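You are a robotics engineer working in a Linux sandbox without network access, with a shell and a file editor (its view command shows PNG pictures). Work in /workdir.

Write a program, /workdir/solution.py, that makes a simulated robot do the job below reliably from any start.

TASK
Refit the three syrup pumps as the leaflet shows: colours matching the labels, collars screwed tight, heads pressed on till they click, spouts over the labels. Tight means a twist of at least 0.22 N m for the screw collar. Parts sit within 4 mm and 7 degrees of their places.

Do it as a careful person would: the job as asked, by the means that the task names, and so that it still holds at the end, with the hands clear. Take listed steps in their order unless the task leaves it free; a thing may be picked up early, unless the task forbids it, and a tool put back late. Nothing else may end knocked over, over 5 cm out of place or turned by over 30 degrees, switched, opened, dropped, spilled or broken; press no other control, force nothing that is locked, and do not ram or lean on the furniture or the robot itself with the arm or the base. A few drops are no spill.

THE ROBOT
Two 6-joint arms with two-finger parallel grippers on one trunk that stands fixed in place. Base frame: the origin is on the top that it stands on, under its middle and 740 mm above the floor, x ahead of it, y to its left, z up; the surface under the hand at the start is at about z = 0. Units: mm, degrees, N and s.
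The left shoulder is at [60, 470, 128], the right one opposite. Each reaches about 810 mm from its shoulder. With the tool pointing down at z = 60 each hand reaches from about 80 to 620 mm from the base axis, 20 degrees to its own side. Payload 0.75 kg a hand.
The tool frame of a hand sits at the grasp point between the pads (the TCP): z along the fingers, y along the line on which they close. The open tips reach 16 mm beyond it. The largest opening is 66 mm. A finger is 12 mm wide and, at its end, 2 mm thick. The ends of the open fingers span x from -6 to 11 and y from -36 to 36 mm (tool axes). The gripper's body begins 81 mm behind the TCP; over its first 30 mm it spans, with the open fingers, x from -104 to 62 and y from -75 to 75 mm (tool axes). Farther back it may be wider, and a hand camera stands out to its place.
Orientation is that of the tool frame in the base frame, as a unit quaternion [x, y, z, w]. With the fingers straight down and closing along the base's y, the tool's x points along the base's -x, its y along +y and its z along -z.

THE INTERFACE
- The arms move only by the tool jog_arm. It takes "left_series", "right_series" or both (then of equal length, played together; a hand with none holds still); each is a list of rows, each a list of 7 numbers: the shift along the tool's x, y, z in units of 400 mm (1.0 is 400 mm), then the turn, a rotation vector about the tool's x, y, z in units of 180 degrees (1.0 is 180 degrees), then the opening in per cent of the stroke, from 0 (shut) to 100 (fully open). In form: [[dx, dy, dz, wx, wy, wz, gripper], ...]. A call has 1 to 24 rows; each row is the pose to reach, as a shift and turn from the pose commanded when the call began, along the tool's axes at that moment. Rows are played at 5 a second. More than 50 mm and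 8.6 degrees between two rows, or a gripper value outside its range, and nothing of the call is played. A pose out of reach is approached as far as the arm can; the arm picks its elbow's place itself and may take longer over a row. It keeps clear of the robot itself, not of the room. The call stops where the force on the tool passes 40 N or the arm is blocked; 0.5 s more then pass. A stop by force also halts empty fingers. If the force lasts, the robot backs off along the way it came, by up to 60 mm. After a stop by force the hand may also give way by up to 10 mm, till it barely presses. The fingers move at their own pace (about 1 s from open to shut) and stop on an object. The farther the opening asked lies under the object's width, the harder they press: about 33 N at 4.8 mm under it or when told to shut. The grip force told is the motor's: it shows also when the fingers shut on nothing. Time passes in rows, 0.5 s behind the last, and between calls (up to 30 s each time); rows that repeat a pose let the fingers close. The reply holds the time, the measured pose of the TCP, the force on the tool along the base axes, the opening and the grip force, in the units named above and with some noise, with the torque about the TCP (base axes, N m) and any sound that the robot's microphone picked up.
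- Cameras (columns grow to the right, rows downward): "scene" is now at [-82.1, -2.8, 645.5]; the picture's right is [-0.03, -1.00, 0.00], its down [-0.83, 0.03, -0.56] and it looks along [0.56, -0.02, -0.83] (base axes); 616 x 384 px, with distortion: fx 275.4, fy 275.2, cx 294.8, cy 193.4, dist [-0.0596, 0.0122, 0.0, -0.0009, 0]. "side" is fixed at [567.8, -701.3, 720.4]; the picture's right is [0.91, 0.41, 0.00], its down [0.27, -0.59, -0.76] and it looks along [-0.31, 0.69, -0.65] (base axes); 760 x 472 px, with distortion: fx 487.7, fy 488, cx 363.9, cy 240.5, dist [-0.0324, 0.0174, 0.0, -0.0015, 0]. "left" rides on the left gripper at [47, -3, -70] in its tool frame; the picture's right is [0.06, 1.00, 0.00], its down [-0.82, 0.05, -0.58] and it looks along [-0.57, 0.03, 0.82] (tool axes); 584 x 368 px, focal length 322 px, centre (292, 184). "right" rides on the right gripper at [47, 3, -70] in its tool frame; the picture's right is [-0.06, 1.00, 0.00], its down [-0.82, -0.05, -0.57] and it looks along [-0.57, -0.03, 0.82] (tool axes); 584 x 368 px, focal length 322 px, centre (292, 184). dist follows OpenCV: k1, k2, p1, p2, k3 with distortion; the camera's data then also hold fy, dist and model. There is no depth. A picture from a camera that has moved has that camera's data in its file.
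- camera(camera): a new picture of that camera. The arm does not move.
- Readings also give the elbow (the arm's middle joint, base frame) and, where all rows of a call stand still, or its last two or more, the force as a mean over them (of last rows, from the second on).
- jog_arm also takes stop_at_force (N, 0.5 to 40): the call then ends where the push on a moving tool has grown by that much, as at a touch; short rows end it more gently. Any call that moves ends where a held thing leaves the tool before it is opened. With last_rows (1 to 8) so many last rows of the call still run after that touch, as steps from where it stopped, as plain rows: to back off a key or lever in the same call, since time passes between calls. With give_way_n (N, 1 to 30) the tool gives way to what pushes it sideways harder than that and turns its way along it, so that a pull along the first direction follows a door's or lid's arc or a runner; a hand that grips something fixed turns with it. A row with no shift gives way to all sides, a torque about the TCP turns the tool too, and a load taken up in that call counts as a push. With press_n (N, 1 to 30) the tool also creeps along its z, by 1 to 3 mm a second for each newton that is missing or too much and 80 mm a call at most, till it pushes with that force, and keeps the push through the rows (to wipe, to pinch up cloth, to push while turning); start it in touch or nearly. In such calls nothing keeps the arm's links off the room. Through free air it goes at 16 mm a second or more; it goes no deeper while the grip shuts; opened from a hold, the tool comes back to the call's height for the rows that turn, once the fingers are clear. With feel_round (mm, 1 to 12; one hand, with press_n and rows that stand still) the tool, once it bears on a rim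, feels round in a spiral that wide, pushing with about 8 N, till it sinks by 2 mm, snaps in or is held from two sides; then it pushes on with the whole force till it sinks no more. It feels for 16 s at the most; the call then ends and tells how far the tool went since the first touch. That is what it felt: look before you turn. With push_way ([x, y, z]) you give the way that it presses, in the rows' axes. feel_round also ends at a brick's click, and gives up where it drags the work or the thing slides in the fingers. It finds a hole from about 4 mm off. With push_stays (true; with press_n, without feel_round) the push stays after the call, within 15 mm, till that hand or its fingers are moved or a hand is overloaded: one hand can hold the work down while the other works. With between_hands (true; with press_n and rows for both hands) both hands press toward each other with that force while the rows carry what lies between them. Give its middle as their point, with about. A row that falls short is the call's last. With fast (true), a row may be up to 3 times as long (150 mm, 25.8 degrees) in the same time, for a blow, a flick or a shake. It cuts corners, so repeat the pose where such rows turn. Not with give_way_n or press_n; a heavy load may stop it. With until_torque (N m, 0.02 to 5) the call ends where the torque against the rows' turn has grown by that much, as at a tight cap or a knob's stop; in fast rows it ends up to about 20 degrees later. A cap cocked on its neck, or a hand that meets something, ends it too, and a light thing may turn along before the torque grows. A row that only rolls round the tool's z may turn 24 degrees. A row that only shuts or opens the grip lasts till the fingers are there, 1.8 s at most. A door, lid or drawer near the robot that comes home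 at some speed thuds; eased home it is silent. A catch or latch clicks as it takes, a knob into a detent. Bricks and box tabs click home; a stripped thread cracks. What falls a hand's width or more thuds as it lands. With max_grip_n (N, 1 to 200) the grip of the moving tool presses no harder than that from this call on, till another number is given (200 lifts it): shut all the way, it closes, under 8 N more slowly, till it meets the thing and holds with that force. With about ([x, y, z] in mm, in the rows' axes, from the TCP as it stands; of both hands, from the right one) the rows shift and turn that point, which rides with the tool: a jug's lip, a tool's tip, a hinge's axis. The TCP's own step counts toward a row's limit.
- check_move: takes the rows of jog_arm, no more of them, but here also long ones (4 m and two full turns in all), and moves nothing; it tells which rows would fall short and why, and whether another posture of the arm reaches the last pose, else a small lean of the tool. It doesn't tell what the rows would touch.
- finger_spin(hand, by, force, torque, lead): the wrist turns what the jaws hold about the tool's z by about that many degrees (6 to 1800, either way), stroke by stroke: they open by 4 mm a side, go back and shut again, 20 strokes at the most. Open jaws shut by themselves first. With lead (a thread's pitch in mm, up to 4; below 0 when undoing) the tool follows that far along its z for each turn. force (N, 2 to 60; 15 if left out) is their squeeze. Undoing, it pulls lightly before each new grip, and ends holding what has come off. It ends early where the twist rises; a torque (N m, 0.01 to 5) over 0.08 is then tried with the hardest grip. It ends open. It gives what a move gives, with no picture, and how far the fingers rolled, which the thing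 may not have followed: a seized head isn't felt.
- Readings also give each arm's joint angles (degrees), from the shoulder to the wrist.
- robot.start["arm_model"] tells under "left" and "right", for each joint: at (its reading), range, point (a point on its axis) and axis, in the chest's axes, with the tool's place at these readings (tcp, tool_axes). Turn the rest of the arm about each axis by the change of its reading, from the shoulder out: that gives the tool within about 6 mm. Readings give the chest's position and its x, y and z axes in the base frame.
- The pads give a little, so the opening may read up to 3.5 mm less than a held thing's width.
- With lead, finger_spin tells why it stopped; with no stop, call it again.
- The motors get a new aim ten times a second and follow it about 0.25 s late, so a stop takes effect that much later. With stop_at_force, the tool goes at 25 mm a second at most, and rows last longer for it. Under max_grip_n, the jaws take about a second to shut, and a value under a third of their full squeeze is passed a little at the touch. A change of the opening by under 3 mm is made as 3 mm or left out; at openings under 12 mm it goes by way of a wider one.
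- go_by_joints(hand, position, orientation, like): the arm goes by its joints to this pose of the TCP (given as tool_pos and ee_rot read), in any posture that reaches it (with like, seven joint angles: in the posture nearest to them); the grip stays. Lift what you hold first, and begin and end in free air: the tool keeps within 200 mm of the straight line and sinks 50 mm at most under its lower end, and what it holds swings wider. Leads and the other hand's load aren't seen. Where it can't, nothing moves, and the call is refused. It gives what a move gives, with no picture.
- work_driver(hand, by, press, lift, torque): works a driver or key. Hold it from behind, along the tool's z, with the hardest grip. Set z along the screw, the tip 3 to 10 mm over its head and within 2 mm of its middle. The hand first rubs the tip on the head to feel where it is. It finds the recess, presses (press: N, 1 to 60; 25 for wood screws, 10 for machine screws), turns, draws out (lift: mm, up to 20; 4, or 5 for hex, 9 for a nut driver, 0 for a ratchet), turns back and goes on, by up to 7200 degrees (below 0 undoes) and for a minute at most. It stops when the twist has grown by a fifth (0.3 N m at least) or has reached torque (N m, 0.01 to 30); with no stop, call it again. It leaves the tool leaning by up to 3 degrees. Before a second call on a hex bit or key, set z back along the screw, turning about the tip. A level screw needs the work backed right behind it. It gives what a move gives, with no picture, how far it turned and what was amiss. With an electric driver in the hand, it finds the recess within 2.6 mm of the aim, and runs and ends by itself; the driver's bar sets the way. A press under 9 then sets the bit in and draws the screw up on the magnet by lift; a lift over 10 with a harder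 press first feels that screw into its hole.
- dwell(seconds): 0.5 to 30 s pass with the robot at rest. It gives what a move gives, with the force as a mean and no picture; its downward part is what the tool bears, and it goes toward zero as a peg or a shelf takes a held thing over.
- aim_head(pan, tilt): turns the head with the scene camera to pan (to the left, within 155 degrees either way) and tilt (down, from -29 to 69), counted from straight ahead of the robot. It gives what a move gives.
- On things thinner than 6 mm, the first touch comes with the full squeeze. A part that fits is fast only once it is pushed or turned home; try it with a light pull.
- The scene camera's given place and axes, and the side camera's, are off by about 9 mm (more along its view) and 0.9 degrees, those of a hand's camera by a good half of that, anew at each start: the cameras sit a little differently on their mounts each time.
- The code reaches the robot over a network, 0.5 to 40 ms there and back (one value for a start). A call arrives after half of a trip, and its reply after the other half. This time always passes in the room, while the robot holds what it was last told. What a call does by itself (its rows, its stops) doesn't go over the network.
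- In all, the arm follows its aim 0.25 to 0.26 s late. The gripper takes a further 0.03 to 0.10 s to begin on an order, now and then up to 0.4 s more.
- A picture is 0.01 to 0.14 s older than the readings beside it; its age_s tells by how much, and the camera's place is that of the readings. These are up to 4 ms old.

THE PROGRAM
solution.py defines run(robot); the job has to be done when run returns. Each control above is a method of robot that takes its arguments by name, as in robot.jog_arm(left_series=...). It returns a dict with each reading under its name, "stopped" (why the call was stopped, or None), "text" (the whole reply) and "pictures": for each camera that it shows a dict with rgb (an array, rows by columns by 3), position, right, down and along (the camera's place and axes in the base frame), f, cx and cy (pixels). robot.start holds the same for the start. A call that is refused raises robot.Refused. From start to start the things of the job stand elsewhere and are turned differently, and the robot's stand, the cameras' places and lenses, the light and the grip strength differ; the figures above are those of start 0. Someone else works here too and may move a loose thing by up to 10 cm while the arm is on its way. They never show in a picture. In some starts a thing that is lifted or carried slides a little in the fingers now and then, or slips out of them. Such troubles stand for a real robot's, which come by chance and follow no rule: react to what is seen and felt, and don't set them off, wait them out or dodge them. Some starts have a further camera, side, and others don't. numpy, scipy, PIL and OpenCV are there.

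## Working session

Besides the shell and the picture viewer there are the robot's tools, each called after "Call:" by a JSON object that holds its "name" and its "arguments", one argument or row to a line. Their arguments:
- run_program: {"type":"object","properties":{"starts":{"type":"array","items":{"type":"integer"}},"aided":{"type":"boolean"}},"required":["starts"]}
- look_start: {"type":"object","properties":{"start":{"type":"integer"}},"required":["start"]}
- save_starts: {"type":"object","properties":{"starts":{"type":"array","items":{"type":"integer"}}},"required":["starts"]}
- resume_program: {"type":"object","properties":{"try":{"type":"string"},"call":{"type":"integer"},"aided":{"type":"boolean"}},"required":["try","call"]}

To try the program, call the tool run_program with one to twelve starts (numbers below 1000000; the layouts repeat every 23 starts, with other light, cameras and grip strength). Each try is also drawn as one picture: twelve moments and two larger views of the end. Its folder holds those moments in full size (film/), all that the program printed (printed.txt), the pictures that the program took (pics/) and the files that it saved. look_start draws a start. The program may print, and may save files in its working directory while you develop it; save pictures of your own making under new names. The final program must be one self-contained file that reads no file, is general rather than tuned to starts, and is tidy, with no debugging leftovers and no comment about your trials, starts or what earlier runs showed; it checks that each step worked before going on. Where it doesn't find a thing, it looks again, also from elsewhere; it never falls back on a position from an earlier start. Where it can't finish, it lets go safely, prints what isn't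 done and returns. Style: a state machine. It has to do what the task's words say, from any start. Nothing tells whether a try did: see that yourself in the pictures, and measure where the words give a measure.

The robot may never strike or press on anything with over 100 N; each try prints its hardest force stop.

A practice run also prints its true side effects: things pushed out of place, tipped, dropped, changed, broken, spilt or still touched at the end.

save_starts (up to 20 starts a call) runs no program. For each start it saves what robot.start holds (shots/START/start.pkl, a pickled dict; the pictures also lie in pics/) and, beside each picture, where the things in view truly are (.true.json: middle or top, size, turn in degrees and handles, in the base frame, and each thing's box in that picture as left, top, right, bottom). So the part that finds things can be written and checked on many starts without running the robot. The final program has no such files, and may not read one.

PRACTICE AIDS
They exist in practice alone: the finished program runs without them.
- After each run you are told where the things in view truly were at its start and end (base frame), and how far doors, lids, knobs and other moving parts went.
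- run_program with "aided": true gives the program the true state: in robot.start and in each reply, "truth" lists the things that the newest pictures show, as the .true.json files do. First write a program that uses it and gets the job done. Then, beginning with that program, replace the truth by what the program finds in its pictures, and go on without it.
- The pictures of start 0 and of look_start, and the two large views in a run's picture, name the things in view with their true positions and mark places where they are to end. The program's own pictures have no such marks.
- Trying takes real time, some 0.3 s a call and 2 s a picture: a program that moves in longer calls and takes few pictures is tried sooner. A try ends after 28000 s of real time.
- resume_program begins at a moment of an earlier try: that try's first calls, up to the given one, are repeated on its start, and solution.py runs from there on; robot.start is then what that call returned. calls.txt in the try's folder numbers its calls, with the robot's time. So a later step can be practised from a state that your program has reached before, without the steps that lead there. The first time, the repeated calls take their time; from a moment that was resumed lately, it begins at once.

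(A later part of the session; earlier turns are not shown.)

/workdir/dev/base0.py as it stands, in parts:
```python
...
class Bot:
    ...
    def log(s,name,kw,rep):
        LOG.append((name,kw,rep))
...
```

View /workdir/runs/004_start0/film.png

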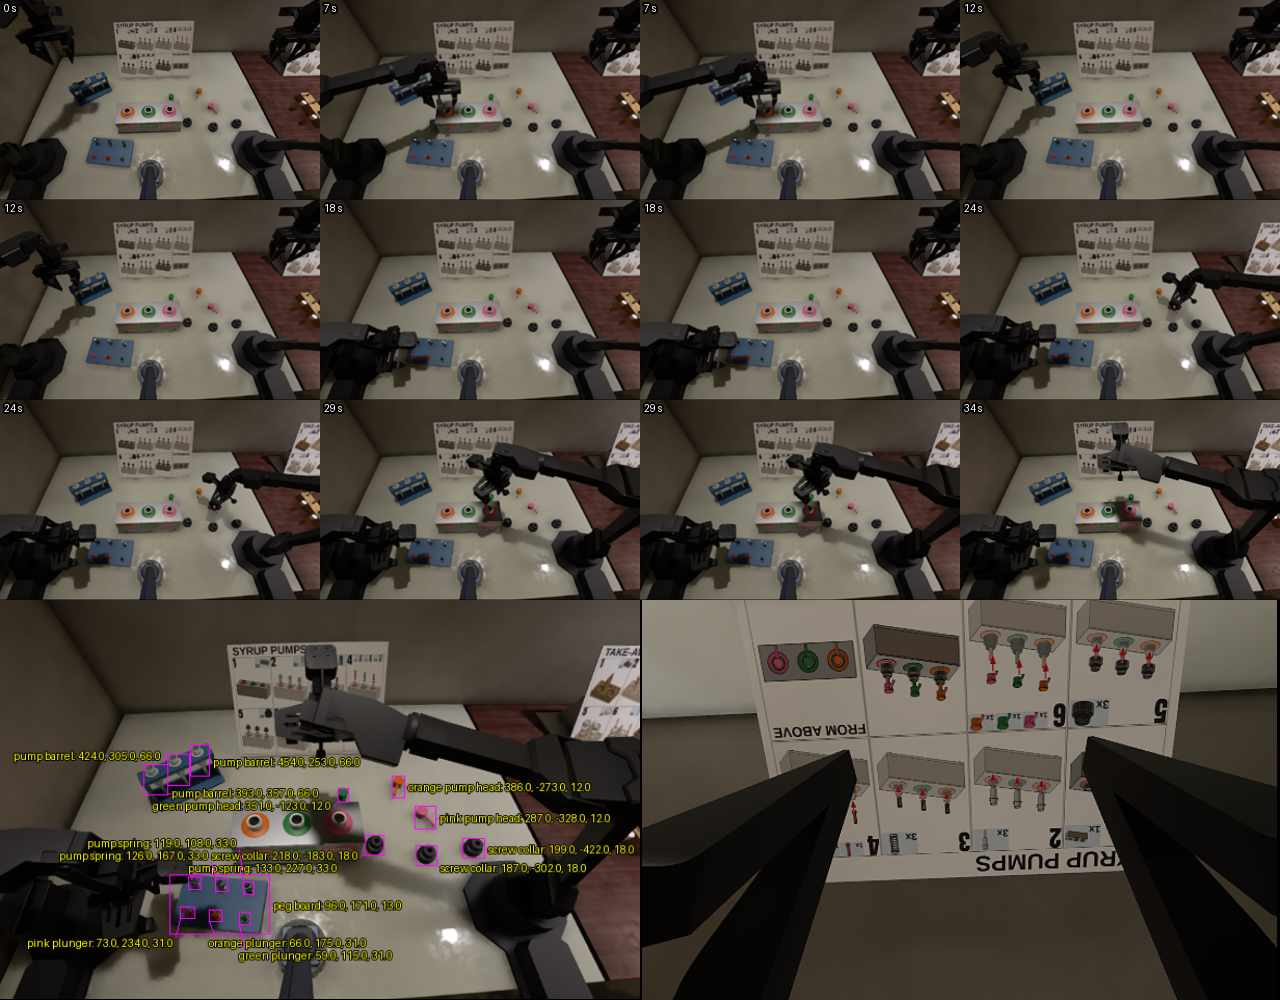

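View /workdir/dev/m1.png

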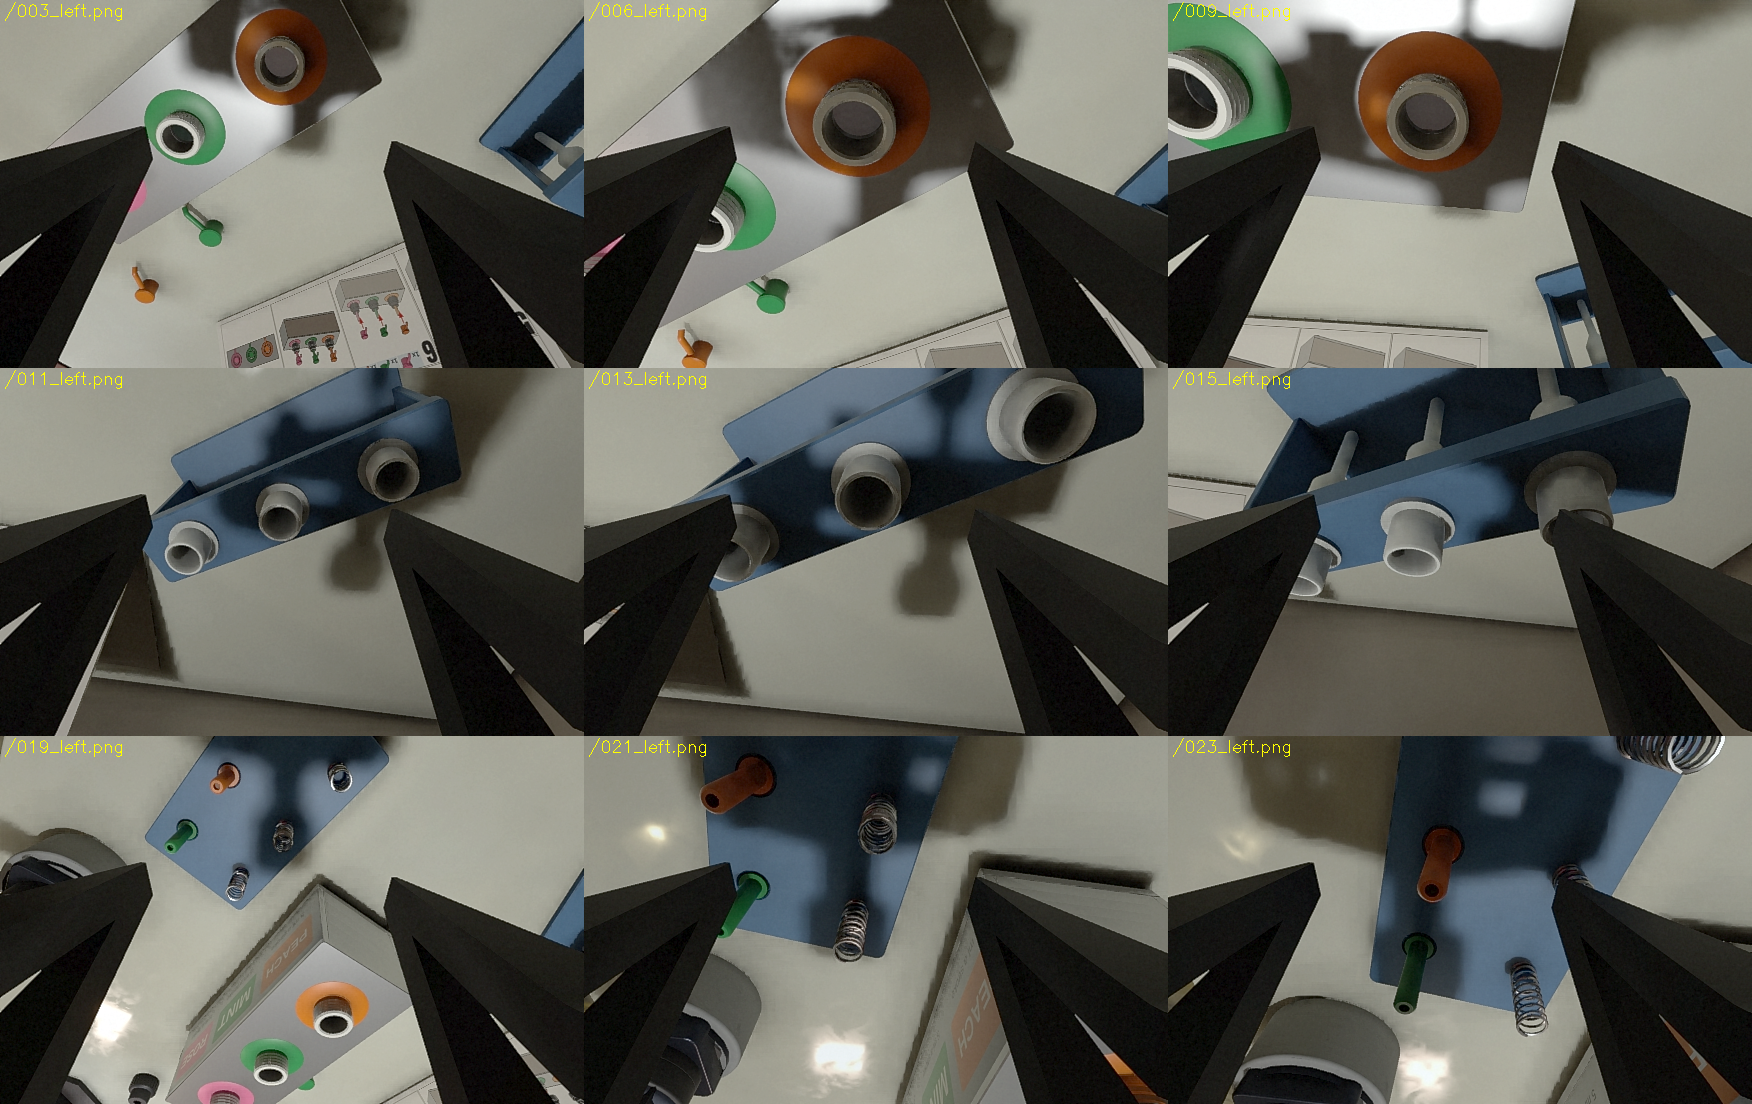

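View /workdir/dev/m2.png

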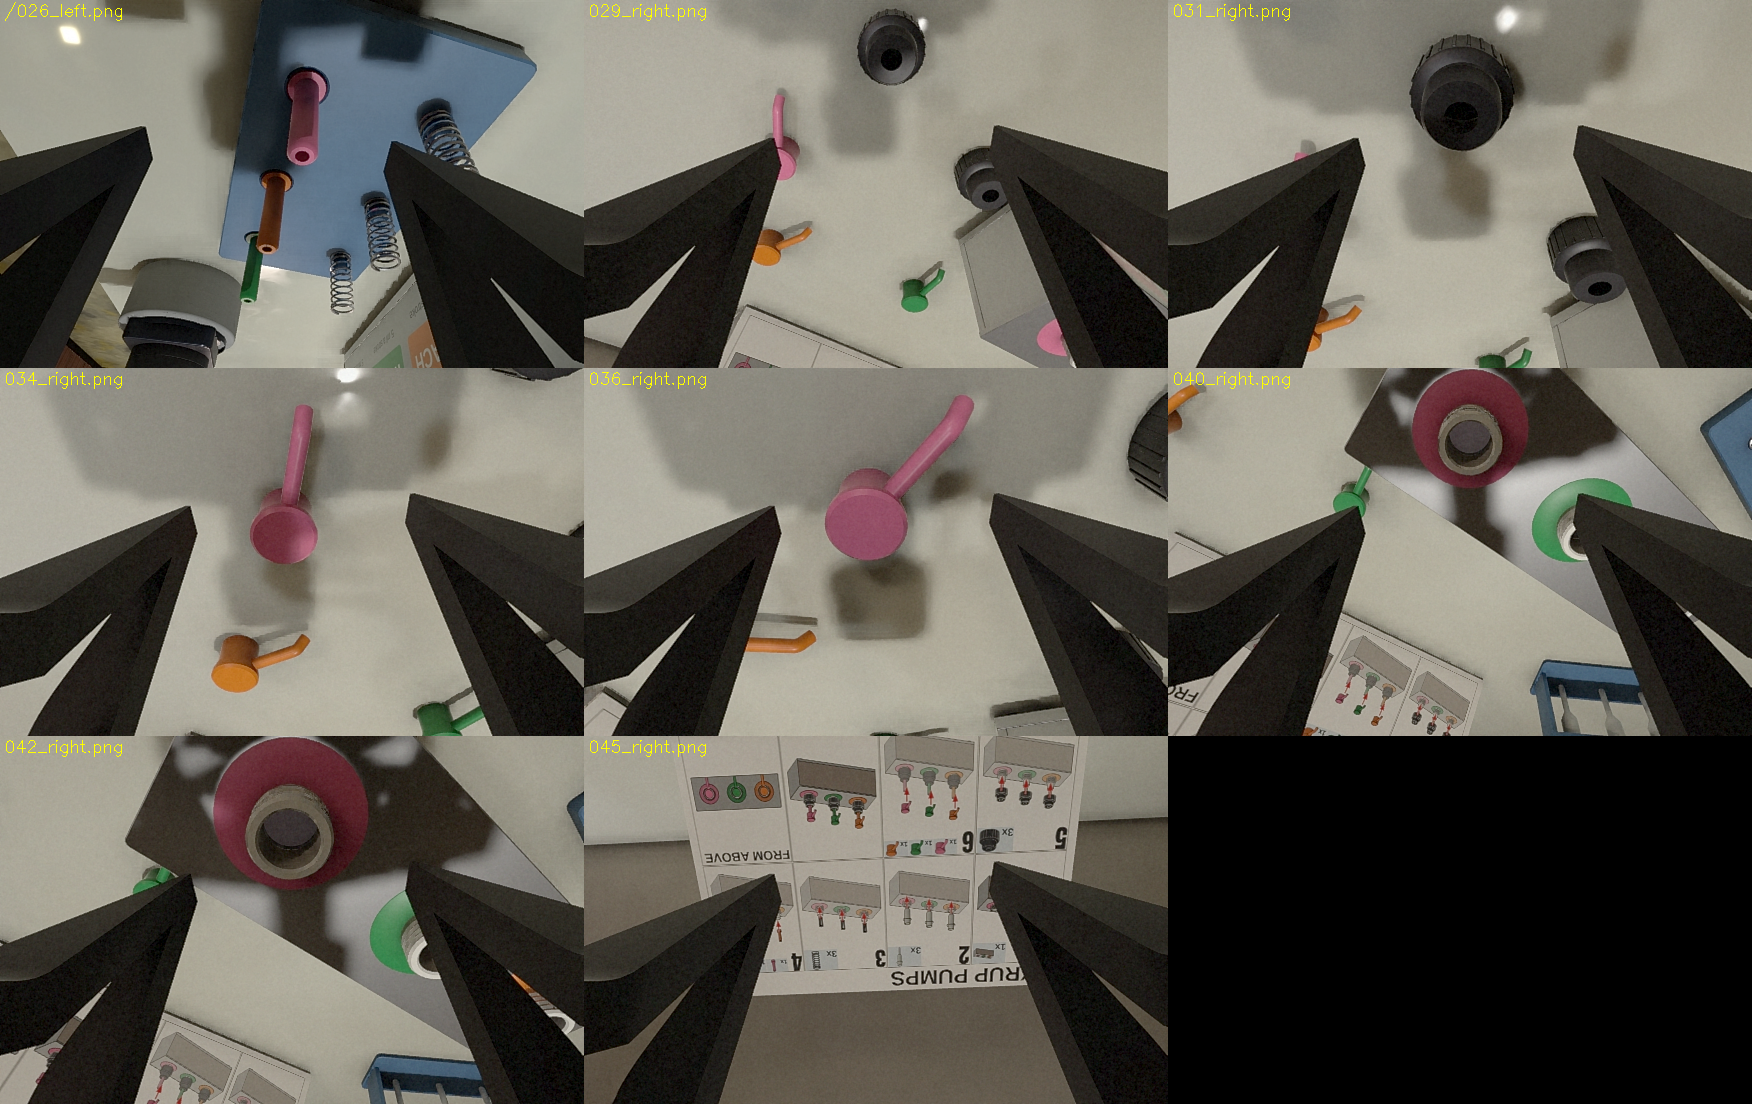

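```bash
cd /workdir/dev; cat > kin.py <<'E'
import numpy as np
from scipy.spatial.transform import Rotation as Rot
def rv(v): return Rot.from_rotvec(v).as_matrix()
class Kin:
    def __init__(s,model,chest=(0,0,128.)):
        I=[0,1,3,4,5,6]
        s.at=np.radians(np.array(model['at'])[I]); s.P=np.array(model['point'])[I]+chest
        s.A=np.array(model['axis'])[I]; s.A/=np.linalg.norm(s.A,axis=1)[:,None]
        s.tcp=np.array(model['tcp'])+chest; s.R=Rot.from_matrix(np.array(model['tool_axes']).T).as_matrix()
    def fk(s,q,full=False):
        R=np.eye(3); t=np.zeros(3); P=[];A=[]
        for i in range(6):
            P.append(R@s.P[i]+t); A.append(R@s.A[i])
            Ri=rv(s.A[i]*(q[i]-s.at[i])); t=t+R@(s.P[i]-Ri@s.P[i]); R=R@Ri
        p=R@s.tcp+t
        if full: return p,R@s.R,np.array(P),np.array(A)
        return p,R@s.R
    def jac(s,q):
        p,R,P,A=s.fk(q,True); return np.vstack([np.cross(A,p-P).T,A.T])
    def ik(s,p,R,q):
        q=q.copy()
        for _ in range(8):
            p0,R0=s.fk(q); q+=np.linalg.solve(s.jac(q),np.r_[p-p0,Rot.from_matrix(R@R0.T).as_rotvec()])
        return q
def jq(rep,h): return np.radians(np.array(rep[h+'_joint angles'])[[0,1,3,4,5,6]])
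E
python3 -c "
from kin import *
import pickle
np.set_printoptions(precision=2,suppress=True,linewidth=160)
L=pickle.load(open('../runs/004_start0/log.pkl','rb'))
for h in ('left','right'):
    K=Kin(L[0][2]['arm_model'][h])
    p,R,P,A=K.fk(np.zeros(6),True); print(h,p,R,P,A,sep='\n')
    last=None
    for n,kw,r in L:
        if n!='camera':
            last=r
            p,R=K.fk(jq(r,h))
            if h+'_series' in kw: print(r[h+'_joint angles'],r[h+'_elbow'],p-r[h+'_tool_pos'],np.degrees(Rot.from_matrix(R@Rot.from_quat(r[h+'_ee_rot']).as_matrix().T).as_rotvec()))
        elif kw['camera']==h:
            c=r['pictures'][h]; R=Rot.from_quat(last[h+'_ee_rot']).as_matrix()
            np.set_printoptions(precision=3)
            print('     cam',R.T@(np.array(c['position'])-last[h+'_tool_pos']),R.T@c['right'],R.T@c['along'])
            np.set_printoptions(precision=2)
print(L[3][2]['truth'], L[2][2]['truth'])
"

```

```text
left
[119.25 470.04 927.84]
[[ 1.  0. -0.]
 [-0.  1.  0.]
 [ 0. -0.  1.]]
[[ 60.   470.    80.  ]
 [ 60.   470.   128.  ]
 [119.54 470.04 428.04]
 [119.47 470.02 627.97]
 [119.46 469.99 728.01]
 [119.41 469.98 832.83]]
[[ 0.  0. -1.]
 [ 0.  1.  0.]
 [ 0.  1.  0.]
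 [ 0. -0. -1.]
 [ 0.  1. -0.]
 [ 0. -0. -1.]]
[65.0, 12.0, 0.0, 69.2, -0.3, 99.4, 25.4] [111.0, 361.0, 408.9] [ 0.12  0.13 -0.25] [0.06 0.04 0.11]
[65.1, 12.9, 0.0, 66.9, -0.2, 100.2, 25.2] [113.0, 357.0, 406.9] [ 0.17 -0.22  0.04] [-0.02 -0.06  0.05]
     cam [ 47.261  -2.89  -69.664] [ 0.059  0.998 -0.001] [-0.574  0.034  0.818]
[65.4, 12.8, 0.0, 83.9, -0.2, 83.3, 25.2] [112.0, 357.1, 407.0] [ 0.01 -0.06 -0.16] [-0.02 -0.07  0.06]
[65.4, 12.3, 0.0, 86.1, 0.0, 82.0, 25.2] [111.0, 359.1, 408.1] [-0.  -0.1  0.4] [-0.07  0.04 -0.03]
     cam [ 47.331  -2.376 -69.937] [0.059 0.998 0.   ] [-0.574  0.034  0.818]
[65.4, 12.2, 0.0, 85.8, 0.2, 82.4, 65.2] [111.0, 359.0, 409.0] [ 0.39  0.1  -0.22] [-0.07 -0.04  0.1 ]
     cam [ 47.011  -2.267 -69.933] [0.06  0.998 0.   ] [-0.575  0.034  0.817]
[25.6, 2.3, 0.0, 92.1, 1.4, 85.3, 25.9] [124.0, 438.9, 425.2] [ 0.26  0.4  -0.6 ] [-0.02  0.06 -0.01]
     cam [ 46.892  -2.206 -69.876] [0.058 0.998 0.001] [-0.574  0.033  0.818]
[24.6, 9.3, 0.0, 92.5, 0.2, 77.8, 24.1] [158.1, 425.0, 414.1] [0.17 0.09 0.08] [-0.01 -0.1  -0.07]
     cam [ 47.008  -2.699 -69.475] [0.059 0.998 0.   ] [-0.575  0.033  0.818]
[33.9, -9.0, 0.0, 119.7, -17.7, 50.6, 43.0] [70.1, 463.1, 433.9] [-0.16  0.33 -0.18] [0.15 0.   0.02]
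     cam [ 47.414  -2.53  -69.572] [ 0.059  0.998 -0.002] [-0.575  0.035  0.817]
[35.0, -13.3, 0.0, 107.0, -0.8, 86.2, 35.3] [51.0, 476.0, 433.9] [0.09 0.02 0.2 ] [ 0.02 -0.02 -0.06]
[80.7, -15.3, 0.0, 107.5, -1.0, 87.6, 20.7] [56.0, 490.9, 433.1] [ 0.06 -0.25  0.18] [0.04 0.08 0.  ]
     cam [ 46.851  -2.439 -69.895] [ 0.059  0.998 -0.   ] [-0.573  0.034  0.819]
[78.5, -3.3, 0.0, 117.9, -0.1, 64.8, -12.2] [68.2, 429.1, 431.0] [ 0.03 -0.14 -0.25] [-0.05  0.03 -0.05]
     cam [ 47.488  -2.548 -69.384] [0.058 0.998 0.001] [-0.575  0.033  0.817]
[88.0, -4.6, 0.0, 123.8, 0.0, 61.7, -1.8] [60.9, 435.0, 432.0] [-0.13 -0.07 -0.24] [0.04 0.03 0.08]
     cam [ 47.597  -2.467 -69.634] [ 0.061  0.998 -0.   ] [-0.574  0.035  0.818]
[88.5, -25.7, 0.0, 144.5, 0.3, 48.4, -1.4] [58.1, 546.0, 423.9] [ 0.28 -0.46  0.32] [-0.02  0.1   0.06]
     cam [ 47.332  -2.585 -70.069] [0.059 0.998 0.   ] [-0.574  0.033  0.818]
[88.1, -25.7, 0.0, 135.4, 2.0, 65.9, 7.2] [56.8, 546.9, 423.8] [-0.28  0.17 -0.39] [ 0.1   0.04 -0.02]
right
[ 119.57 -469.99  927.83]
[[ 1. -0. -0.]
 [ 0.  1. -0.]
 [ 0.  0.  1.]]
[[  60.   -470.     80.  ]
 [  60.   -470.    128.  ]
 [ 119.56 -470.    428.09]
 [ 119.57 -469.98  628.11]
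 [ 119.62 -469.97  728.1 ]
 [ 119.61 -469.98  832.82]]
[[ 0.  0.  1.]
 [-0.  1.  0.]
 [-0.  1.  0.]
 [ 0. -0.  1.]
 [ 0.  1.  0.]
 [ 0. -0.  1.]]
[52.8, -27.0, 0.0, 130.6, -0.7, 76.3, 13.0] [9.9, -535.9, 421.8] [-0.16 -0.21 -0.3 ] [-0.04 -0.05  0.16]
     cam [ 47.333   3.437 -70.467] [-0.06   0.998  0.   ] [-0.575 -0.035  0.817]
[53.0, -19.0, 0.0, 141.4, 0.1, 57.6, 12.8] [35.1, -503.1, 430.9] [-0.08 -0.07 -0.31] [-0.04 -0.01 -0.13]
     cam [ 46.876   3.818 -70.525] [-0.062  0.998 -0.   ] [-0.575 -0.035  0.818]
[32.6, -8.4, 0.0, 132.2, -0.1, 56.9, -7.3] [73.1, -462.0, 434.1] [ 0.14 -0.09  0.11] [ 0.02 -0.05 -0.07]
     cam [ 46.711   3.6   -70.714] [-0.06   0.998  0.   ] [-0.574 -0.035  0.818]
[31.8, -4.5, 0.0, 132.5, 0.2, 51.2, -38.5] [89.9, -451.0, 431.8] [-0.26  0.04 -0.23] [-0.03  0.07  0.09]
     cam [ 46.643   3.239 -70.698] [-0.059  0.998 -0.   ] [-0.574 -0.034  0.818]
[32.1, -16.4, 0.0, 105.0, -0.3, 93.0, -8.1] [36.1, -485.0, 433.0] [-0.04 -0.09 -0.29] [-0.07  0.07  0.02]
[65.3, 11.2, 0.0, 79.8, -0.6, 89.0, 25.3] [108.9, -364.0, 411.0] [ 0.23 -0.19  0.09] [-0.06 -0.03 -0.02]
     cam [ 46.998   3.909 -70.993] [-0.061  0.998  0.002] [-0.574 -0.036  0.818]
[65.4, 12.6, 0.0, 87.3, -0.4, 79.1, 25.4] [111.9, -357.0, 407.9] [-0.31  0.11  0.24] [0.09 0.04 0.05]
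     cam [ 47.186   3.586 -70.509] [-0.06   0.998 -0.   ] [-0.574 -0.034  0.818]
[65.4, 18.2, 0.0, 46.7, 0.3, 115.9, 25.4] [123.1, -333.1, 394.0] [-0.22  0.4  -0.52] [-0.03  0.01 -0.05]
[68.4, 18.0, 0.0, 69.5, -37.0, 78.3, 71.8] [114.9, -331.0, 395.1] [-0.   -0.11 -0.01] [-0.05  0.04  0.01]
     cam [ 46.735   3.597 -70.658] [-0.06   0.998  0.001] [-0.574 -0.035  0.818]
[{'name': 'pump barrel', 'centre': [393.0, 357.0, 66.0], 'size': [30.0, 30.0, 108.0], 'yaw': -59.0, 'tilt': 0, 'foot_top_z': [12.0, 120.0]}, {'name': 'pump spring', 'centre': [133.0, 227.0, 33.0], 'size': [15.0, 14.0, 40.0], 'yaw': -97.0, 'tilt': 0, 'foot_top_z': [13.0, 53.0]}, {'name': 'orange plunger', 'centre': [66.0, 175.0, 31.0], 'size': [16.0, 16.0, 52.0], 'yaw': -97.0, 'tilt': 0, 'foot_top_z': [5.0, 57.0]}, {'name': 'pump barrel', 'centre': [424.0, 305.0, 66.0], 'size': [30.0, 30.0, 108.0], 'yaw': -59.0, 'tilt': 0, 'foot_top_z': [12.0, 120.0]}, {'name': 'pump spring', 'centre': [126.0, 167.0, 33.0], 'size': [15.0, 14.0, 40.0], 'yaw': -97.0, 'tilt': 0, 'foot_top_z': [13.0, 53.0]}, {'name': 'green plunger', 'centre': [59.0, 115.0, 31.0], 'size': [16.0, 16.0, 52.0], 'yaw': -97.0, 'tilt': 0, 'foot_top_z': [5.0, 57.0]}, {'name': 'pump barrel', 'centre': [454.0, 253.0, 66.0], 'size': [30.0, 30.0, 108.0], 'yaw': -59.0, 'tilt': 0, 'foot_top_z': [12.0, 120.0]}, {'name': 'pump spring', 'centre': [119.0, 108.0, 33.0], 'size': [15.0, 14.0, 40.0], 'yaw': -97.0, 'tilt': 0, 'foot_top_z': [13.0, 53.0]}, {'name': 'pink plunger', 'centre': [73.0, 234.0, 31.0], 'size': [16.0, 16.0, 52.0], 'yaw': -97.0, 'tilt': 0, 'foot_top_z': [5.0, 57.0]}, {'name': 'screw collar', 'centre': [218.0, -183.0, 18.0], 'size': [42.0, 42.0, 36.0], 'yaw': 90.0, 'tilt': 0, 'foot_top_z': [0.0, 36.0]}, {'name': 'orange pump head', 'centre': [386.0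, -273.0, 12.0], 'size': [29.0, 65.0, 24.0], 'yaw': -115.0, 'tilt': 0, 'foot_top_z': [0.0, 24.0]}, {'name': 'screw collar', 'centre': [187.0, -302.0, 18.0], 'size': [42.0, 42.0, 36.0], 'yaw': 107.0, 'tilt': 0, 'foot_top_z': [0.0, 36.0]}, {'name': 'green pump head', 'centre': [351.0, -123.0, 12.0], 'size': [29.0, 65.0, 24.0], 'yaw': -85.0, 'tilt': 0, 'foot_top_z': [0.0, 24.0]}, {'name': 'screw collar', 'centre': [199.0, -422.0, 18.0], 'size': [42.0, 42.0, 36.0], 'yaw': 125.0, 'tilt': 0, 'foot_top_z': [0.0, 36.0]}, {'name': 'pink pump head', 'centre': [287.0, -328.0, 12.0], 'size': [29.0, 65.0, 24.0], 'yaw': -61.0, 'tilt': 0, 'foot_top_z': [0.0, 24.0]}, {'name': 'syrup station', 'centre': [235.0, 0.0, 59.0], 'size': [282.0, 102.0, 118.0], 'yaw': -90.0, 'tilt': 0, 'foot_top_z': [0.0, 118.0]}] [{'name': 'pump barrel', 'centre': [393.0, 357.0, 66.0], 'size': [30.0, 30.0, 108.0], 'yaw': -59.0, 'tilt': 0, 'foot_top_z': [12.0, 120.0]}, {'name': 'pump spring', 'centre': [133.0, 227.0, 33.0], 'size': [15.0, 14.0, 40.0], 'yaw': -97.0, 'tilt': 0, 'foot_top_z': [13.0, 53.0]}, {'name': 'orange plunger', 'centre': [66.0, 175.0, 31.0], 'size': [16.0, 16.0, 52.0], 'yaw': -97.0, 'tilt': 0, 'foot_top_z': [5.0, 57.0]}, {'name': 'pump barrel', 'centre': [424.0, 305.0, 66.0], 'size': [30.0, 30.0, 108.0], 'yaw': -59.0, 'tilt': 0, 'foot_top_z': [12.0, 120.0]}, {'name': 'pump spring', 'centre': [126.0, 167.0, 33.0], 'size': [15.0, 14.0, 40.0], 'yaw': -97.0, 'tilt': 0, 'foot_top_z': [13.0, 53.0]}, {'name': 'green plunger', 'centre': [59.0, 115.0, 31.0], 'size': [16.0, 16.0, 52.0], 'yaw': -97.0, 'tilt': 0, 'foot_top_z': [5.0, 57.0]}, {'name': 'pump barrel', 'centre': [454.0, 253.0, 66.0], 'size': [30.0, 30.0, 108.0], 'yaw': -59.0, 'tilt': 0, 'foot_top_z': [12.0, 120.0]}, {'name': 'pump spring', 'centre':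 [119.0, 108.0, 33.0], 'size': [15.0, 14.0, 40.0], 'yaw': -97.0, 'tilt': 0, 'foot_top_z': [13.0, 53.0]}, {'name': 'pink plunger', 'centre': [73.0, 234.0, 31.0], 'size': [16.0, 16.0, 52.0], 'yaw': -97.0, 'tilt': 0, 'foot_top_z': [5.0, 57.0]}, {'name': 'screw collar', 'centre': [218.0, -183.0, 18.0], 'size': [42.0, 42.0, 36.0], 'yaw': 90.0, 'tilt': 0, 'foot_top_z': [0.0, 36.0]}, {'name': 'orange pump head', 'centre': [386.0, -273.0, 12.0], 'size': [29.0, 65.0, 24.0], 'yaw': -115.0, 'tilt': 0, 'foot_top_z': [0.0, 24.0]}, {'name': 'screw collar', 'centre': [187.0, -302.0, 18.0], 'size': [42.0, 42.0, 36.0], 'yaw': 107.0, 'tilt': 0, 'foot_top_z': [0.0, 36.0]}, {'name': 'green pump head', 'centre': [351.0, -123.0, 12.0], 'size': [29.0, 65.0, 24.0], 'yaw': -85.0, 'tilt': 0, 'foot_top_z': [0.0, 24.0]}, {'name': 'screw collar', 'centre': [199.0, -422.0, 18.0], 'size': [42.0, 42.0, 36.0], 'yaw': 125.0, 'tilt': 0, 'foot_top_z': [0.0, 36.0]}, {'name': 'pink pump head', 'centre': [287.0, -328.0, 12.0], 'size': [29.0, 65.0, 24.0], 'yaw': -61.0, 'tilt': 0, 'foot_top_z': [0.0, 24.0]}, {'name': 'syrup station', 'centre': [235.0, 0.0, 59.0], 'size': [282.0, 102.0, 118.0], 'yaw': -90.0, 'tilt': 0, 'foot_top_z': [0.0, 118.0]}]
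```

```bash
cd /workdir; cat > dev/base0.py <<'E'
import numpy as np, time, pickle, os
from scipy.spatial.transform import Rotation as Rot
np.set_printoptions(precision=2,suppress=True,linewidth=170)
LOG=[]
def down(yaw, tilt=0.0, roll=0.0):
    return (Rot.from_euler('z',yaw,degrees=True)*Rot.from_euler('x',roll,degrees=True)*Rot.from_euler('y',180-tilt,degrees=True)).as_matrix()
def rvec(R): return Rot.from_matrix(R).as_rotvec()
def rmat(v): return Rot.from_rotvec(v).as_matrix()
class Bot:
    def __init__(s,robot):
        s.r=robot; s.last=robot.start; s.g={'left':100,'right':100}
        s.C={h:s.pose(h) for h in s.g}
        for h in s.g: s.C[h]=(s.C[h][0],down(0))
        LOG.append(('start',{},robot.start,dict(s.C)))
    def call(s,name,**kw):
        rep=getattr(s.r,name)(**kw)
        LOG.append((name,kw,rep,dict(s.C)))
        if 'left_tool_pos' in rep: s.last=rep
        return rep
    def pose(s,h):
        return np.array(s.last[h+'_tool_pos']),Rot.from_quat(s.last[h+'_ee_rot']).as_matrix()
    def play(s,h,poses,**kw):
        for k in range(0,len(poses),24):
            p0,R0=s.C[h]
            rows=[[float(v) for v in (*(R0.T@(p-p0)/400),*(rvec(R0.T@R)/np.pi),s.g[h])] for p,R in poses[k:k+24]]
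            s.C[h]=poses[k:k+24][-1]
            rep=s.call('jog_arm',**{h+'_series':rows},**kw)
            if rep['stopped']:
                print('STOP',rep['stopped']); s.C[h]=s.pose(h); break
        return rep
    def line(s,h,p,R=None,step=40,astep=8):
        p0,R0=s.C[h]; p=np.array(p,float)
        if R is None: R=R0
        dr=rvec(R0.T@R)
        n=max(1,int(np.ceil(max(np.linalg.norm(p-p0)/step,np.degrees(np.linalg.norm(dr))/astep))))
        return [(p0+(p-p0)*(k+1)/n,R0@rmat(dr*(k+1)/n)) for k in range(n)]
    def go(s,h,p,R=None,step=40,hold=0,**kw):
        P=s.line(h,p,R,step); return s.play(h,P+[P[-1]]*hold,**kw)
    def err(s,h):
        p,R=s.pose(h); return np.r_[p-s.C[h][0],np.degrees(rvec(R@s.C[h][1].T))]
    def pic(s,c): return s.call('camera',camera=c)
def save():
    pickle.dump(LOG,open('log.pkl','wb'))
E
cat dev/base0.py > solution.py; cat >> solution.py <<'E'
def run(robot):
    b=Bot(robot); h='left'
    try:
        P=np.array([235,0,220.]); R=down(-60)
        b.go(h,P+[0,0,60],R); b.go(h,P,R); print(b.err(h))
        for i in range(4):
            b.call('dwell',seconds=0.5); print('dwell',b.err(h))
        for ax in range(3):
            for v in list(range(1,9))+list(range(7,-9,-1))+list(range(-7,1)):
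                d=np.zeros(3); d[ax]=v
                r=b.go(h,P+d,R); print(ax,v,b.pose(h)[0]-P,b.err(h)[3:],r[h+'_wrist_force'],r[h+'_joint angles'])
    finally: save()
E
```

```text
(no output)
```

Call:
{"name": "run_program", "arguments": {
  "starts": [0]
}}

```text
start 0: the program ran to its end; ended at 80 s after 102 calls; force stops 0; side effects: none; picture: runs/005_start0/film.png
truly, at the start (base frame, mm): pump barrel middle [393.0, 357.0, 66.0], turned -59.0 degrees; pump spring middle [133.0, 227.0, 33.0], turned -97.0 degrees; orange plunger middle [66.0, 175.0, 31.0], turned -97.0 degrees; pump barrel middle [424.0, 305.0, 66.0], turned -59.0 degrees; pump spring middle [126.0, 167.0, 33.0], turned -97.0 degrees; green plunger middle [59.0, 115.0, 31.0], turned -97.0 degrees; pump barrel middle [454.0, 253.0, 66.0], turned -59.0 degrees; pump spring middle [119.0, 108.0, 33.0], turned -97.0 degrees; pink plunger middle [73.0, 234.0, 31.0], turned -97.0 degrees; screw collar middle [218.0, -183.0, 18.0], turned 90.0 degrees; orange pump head middle [386.0, -273.0, 12.0], turned -115.0 degrees; screw collar middle [187.0, -302.0, 18.0], turned 107.0 degrees; green pump head middle [351.0, -123.0, 12.0], turned -85.0 degrees; screw collar middle [199.0, -422.0, 18.0], turned 125.0 degrees; pink pump head middle [287.0, -328.0, 12.0], turned -61.0 degrees; drying stand middle [424.0, 305.0, 50.0], turned -59.0 degrees
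truly, at the end (base frame, mm): pump barrel middle [393.0, 357.0, 66.0], turned -59.0 degrees; pump spring middle [133.0, 227.0, 33.0], turned -97.0 degrees; orange plunger middle [66.0, 175.0, 31.0], turned -97.0 degrees; pump barrel middle [424.0, 305.0, 66.0], turned -59.0 degrees; pump spring middle [126.0, 167.0, 33.0], turned -97.0 degrees; green plunger middle [59.0, 115.0, 31.0], turned -97.0 degrees; pump barrel middle [454.0, 253.0, 66.0], turned -59.0 degrees; pump spring middle [119.0, 108.0, 33.0], turned -97.0 degrees; pink plunger middle [73.0, 234.0, 31.0], turned -97.0 degrees; screw collar middle [218.0, -183.0, 18.0], turned 90.0 degrees; orange pump head middle [386.0, -273.0, 12.0], turned -115.0 degrees; screw collar middle [187.0, -302.0, 18.0], turned 107.0 degrees; green pump head middle [351.0, -123.0, 12.0], turned -85.0 degrees; screw collar middle [199.0, -422.0, 18.0], turned 125.0 degrees; pink pump head middle [287.0, -328.0, 12.0], turned -61.0 degrees; syrup station middle [235.0, 0.0, 59.0], turned -90.0 degrees
03.7, 11.1]
2 8 [ 1.  12.5 -3.7] [2.11 0.9  2.2 ] [0.2, 0.5, -1.7] [68.9, 30.7, 0.0, 47.6, 0.1, 104.0, 11.1]
2 7 [ 1.1 12.4 -3.4] [2.11 0.9  2.2 ] [-0.1, 0.4, -1.4] [68.9, 30.7, 0.0, 47.6, 0.1, 104.0, 11.1]
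2 6 [ 1.2 12.3 -3.2] [2.05 0.8  2.2 ] [0.3, -0.9, 0.6] [68.9, 30.7, 0.0, 47.6, 0.1, 104.0, 11.1]
2 5 [ 1.6 11.1 -3.5] [1.64 0.77 2.2 ] [2.3, -4.0, 1.6] [68.9, 30.7, 0.0, 47.7, 0.1, 103.5, 11.1]
2 4 [ 1.5 11.1 -5. ] [1.74 0.72 2.2 ] [1.7, -4.5, 1.2] [68.9, 30.7, 0.0, 48.0, 0.1, 103.3, 11.1]
2 3 [ 1.5 11.  -6.1] [1.74 0.72 2.2 ] [1.8, -4.8, 1.1] [68.9, 30.7, 0.0, 48.2, 0.1, 103.1, 11.1]
2 2 [ 1.7 10.9 -7.4] [1.74 0.72 2.2 ] [1.4, -4.9, 1.1] [68.9, 30.6, 0.0, 48.5, 0.1, 102.8, 11.1]
2 1 [ 1.6 11.1 -8.5] [1.74 0.72 2.2 ] [1.3, -5.2, 1.0] [68.9, 30.5, 0.0, 48.9, 0.1, 102.5, 11.1]
2 0 [ 1.4 11.5 -9.5] [1.89 0.76 2.2 ] [1.1, -1.8, 0.4] [68.9, 30.4, 0.0, 49.4, 0.1, 102.3, 11.1]
2 -1 [ 1.5 11.3 -9.5] [1.74 0.72 2.2 ] [1.4, -2.4, 1.2] [68.9, 30.4, 0.0, 49.4, 0.1, 102.2, 11.1]
2 -2 [  1.5  11.1 -11. ] [1.74 0.72 2.2 ] [1.5, -3.2, 1.0] [68.9, 30.3, 0.0, 49.7, 0.1, 101.9, 11.1]
2 -3 [  1.4  11.2 -12.9] [1.89 0.76 2.2 ] [1.4, -4.6, 1.0] [68.9, 30.3, 0.0, 50.2, 0.1, 101.6, 11.1]
2 -4 [  1.5  11.  -12.9] [1.74 0.72 2.2 ] [1.4, -3.5, 0.5] [68.9, 30.3, 0.0, 50.2, 0.1, 101.5, 11.1]
2 -5 [  1.6  11.2 -14.8] [1.74 0.72 2.2 ] [1.6, -4.7, 1.1] [68.9, 30.2, 0.0, 50.7, 0.1, 101.1, 11.1]
2 -6 [  1.6  11.3 -16.1] [1.89 0.76 2.2 ] [2.2, -3.7, 1.1] [68.9, 30.1, 0.0, 51.0, 0.1, 100.8, 11.1]
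2 -7 [  1.4  12.1 -16.1] [1.89 0.76 2.2 ] [1.7, -4.0, 1.0] [68.9, 30.0, 0.0, 51.3, 0.1, 100.7, 11.1]
2 -8 [  1.5  11.8 -16.2] [1.7  0.87 2.2 ] [1.3, -2.7, 0.5] [68.9, 29.9, 0.0, 51.4, 0.1, 100.6, 11.1]
2 -7 [  1.4  12.  -16.2] [1.74 0.72 2.2 ] [1.0, 0.0, -0.6] [68.9, 29.9, 0.0, 51.4, 0.1, 100.6, 11.1]
2 -6 [  1.2  12.6 -16. ] [1.95 0.86 2.2 ] [0.1, 0.0, -0.7] [68.9, 29.9, 0.0, 51.4, 0.1, 100.8, 11.1]
2 -5 [  1.1  12.6 -15.6] [2.05 0.8  2.2 ] [-0.4, -1.1, -1.6] [68.9, 29.9, 0.0, 51.4, 0.1, 101.0, 11.1]
2 -4 [  1.   13.  -15.3] [2.11 0.9  2.2 ] [-0.2, 0.6, -1.0] [68.9, 29.9, 0.0, 51.4, 0.1, 101.1, 11.1]
2 -3 [  0.9  13.1 -12.8] [1.95 0.86 2.2 ] [0.9, 1.4, -1.6] [68.9, 29.9, 0.0, 50.9, 0.1, 101.5, 11.1]
2 -2 [  1.   13.  -11.7] [1.89 0.76 2.2 ] [0.1, 0.2, -1.2] [68.9, 29.9, 0.0, 50.6, 0.1, 101.6, 11.1]
2 -1 [  0.7  13.6 -10.6] [1.95 0.86 2.2 ] [-1.0, 1.3, -0.4] [68.9, 29.9, 0.0, 50.4, 0.1, 101.9, 11.1]
2 0 [ 0.7 13.3 -8.5] [1.89 0.76 2.2 ] [-0.4, 1.4, -0.5] [68.9, 29.9, 0.0, 50.0, 0.1, 102.2, 11.1]
```

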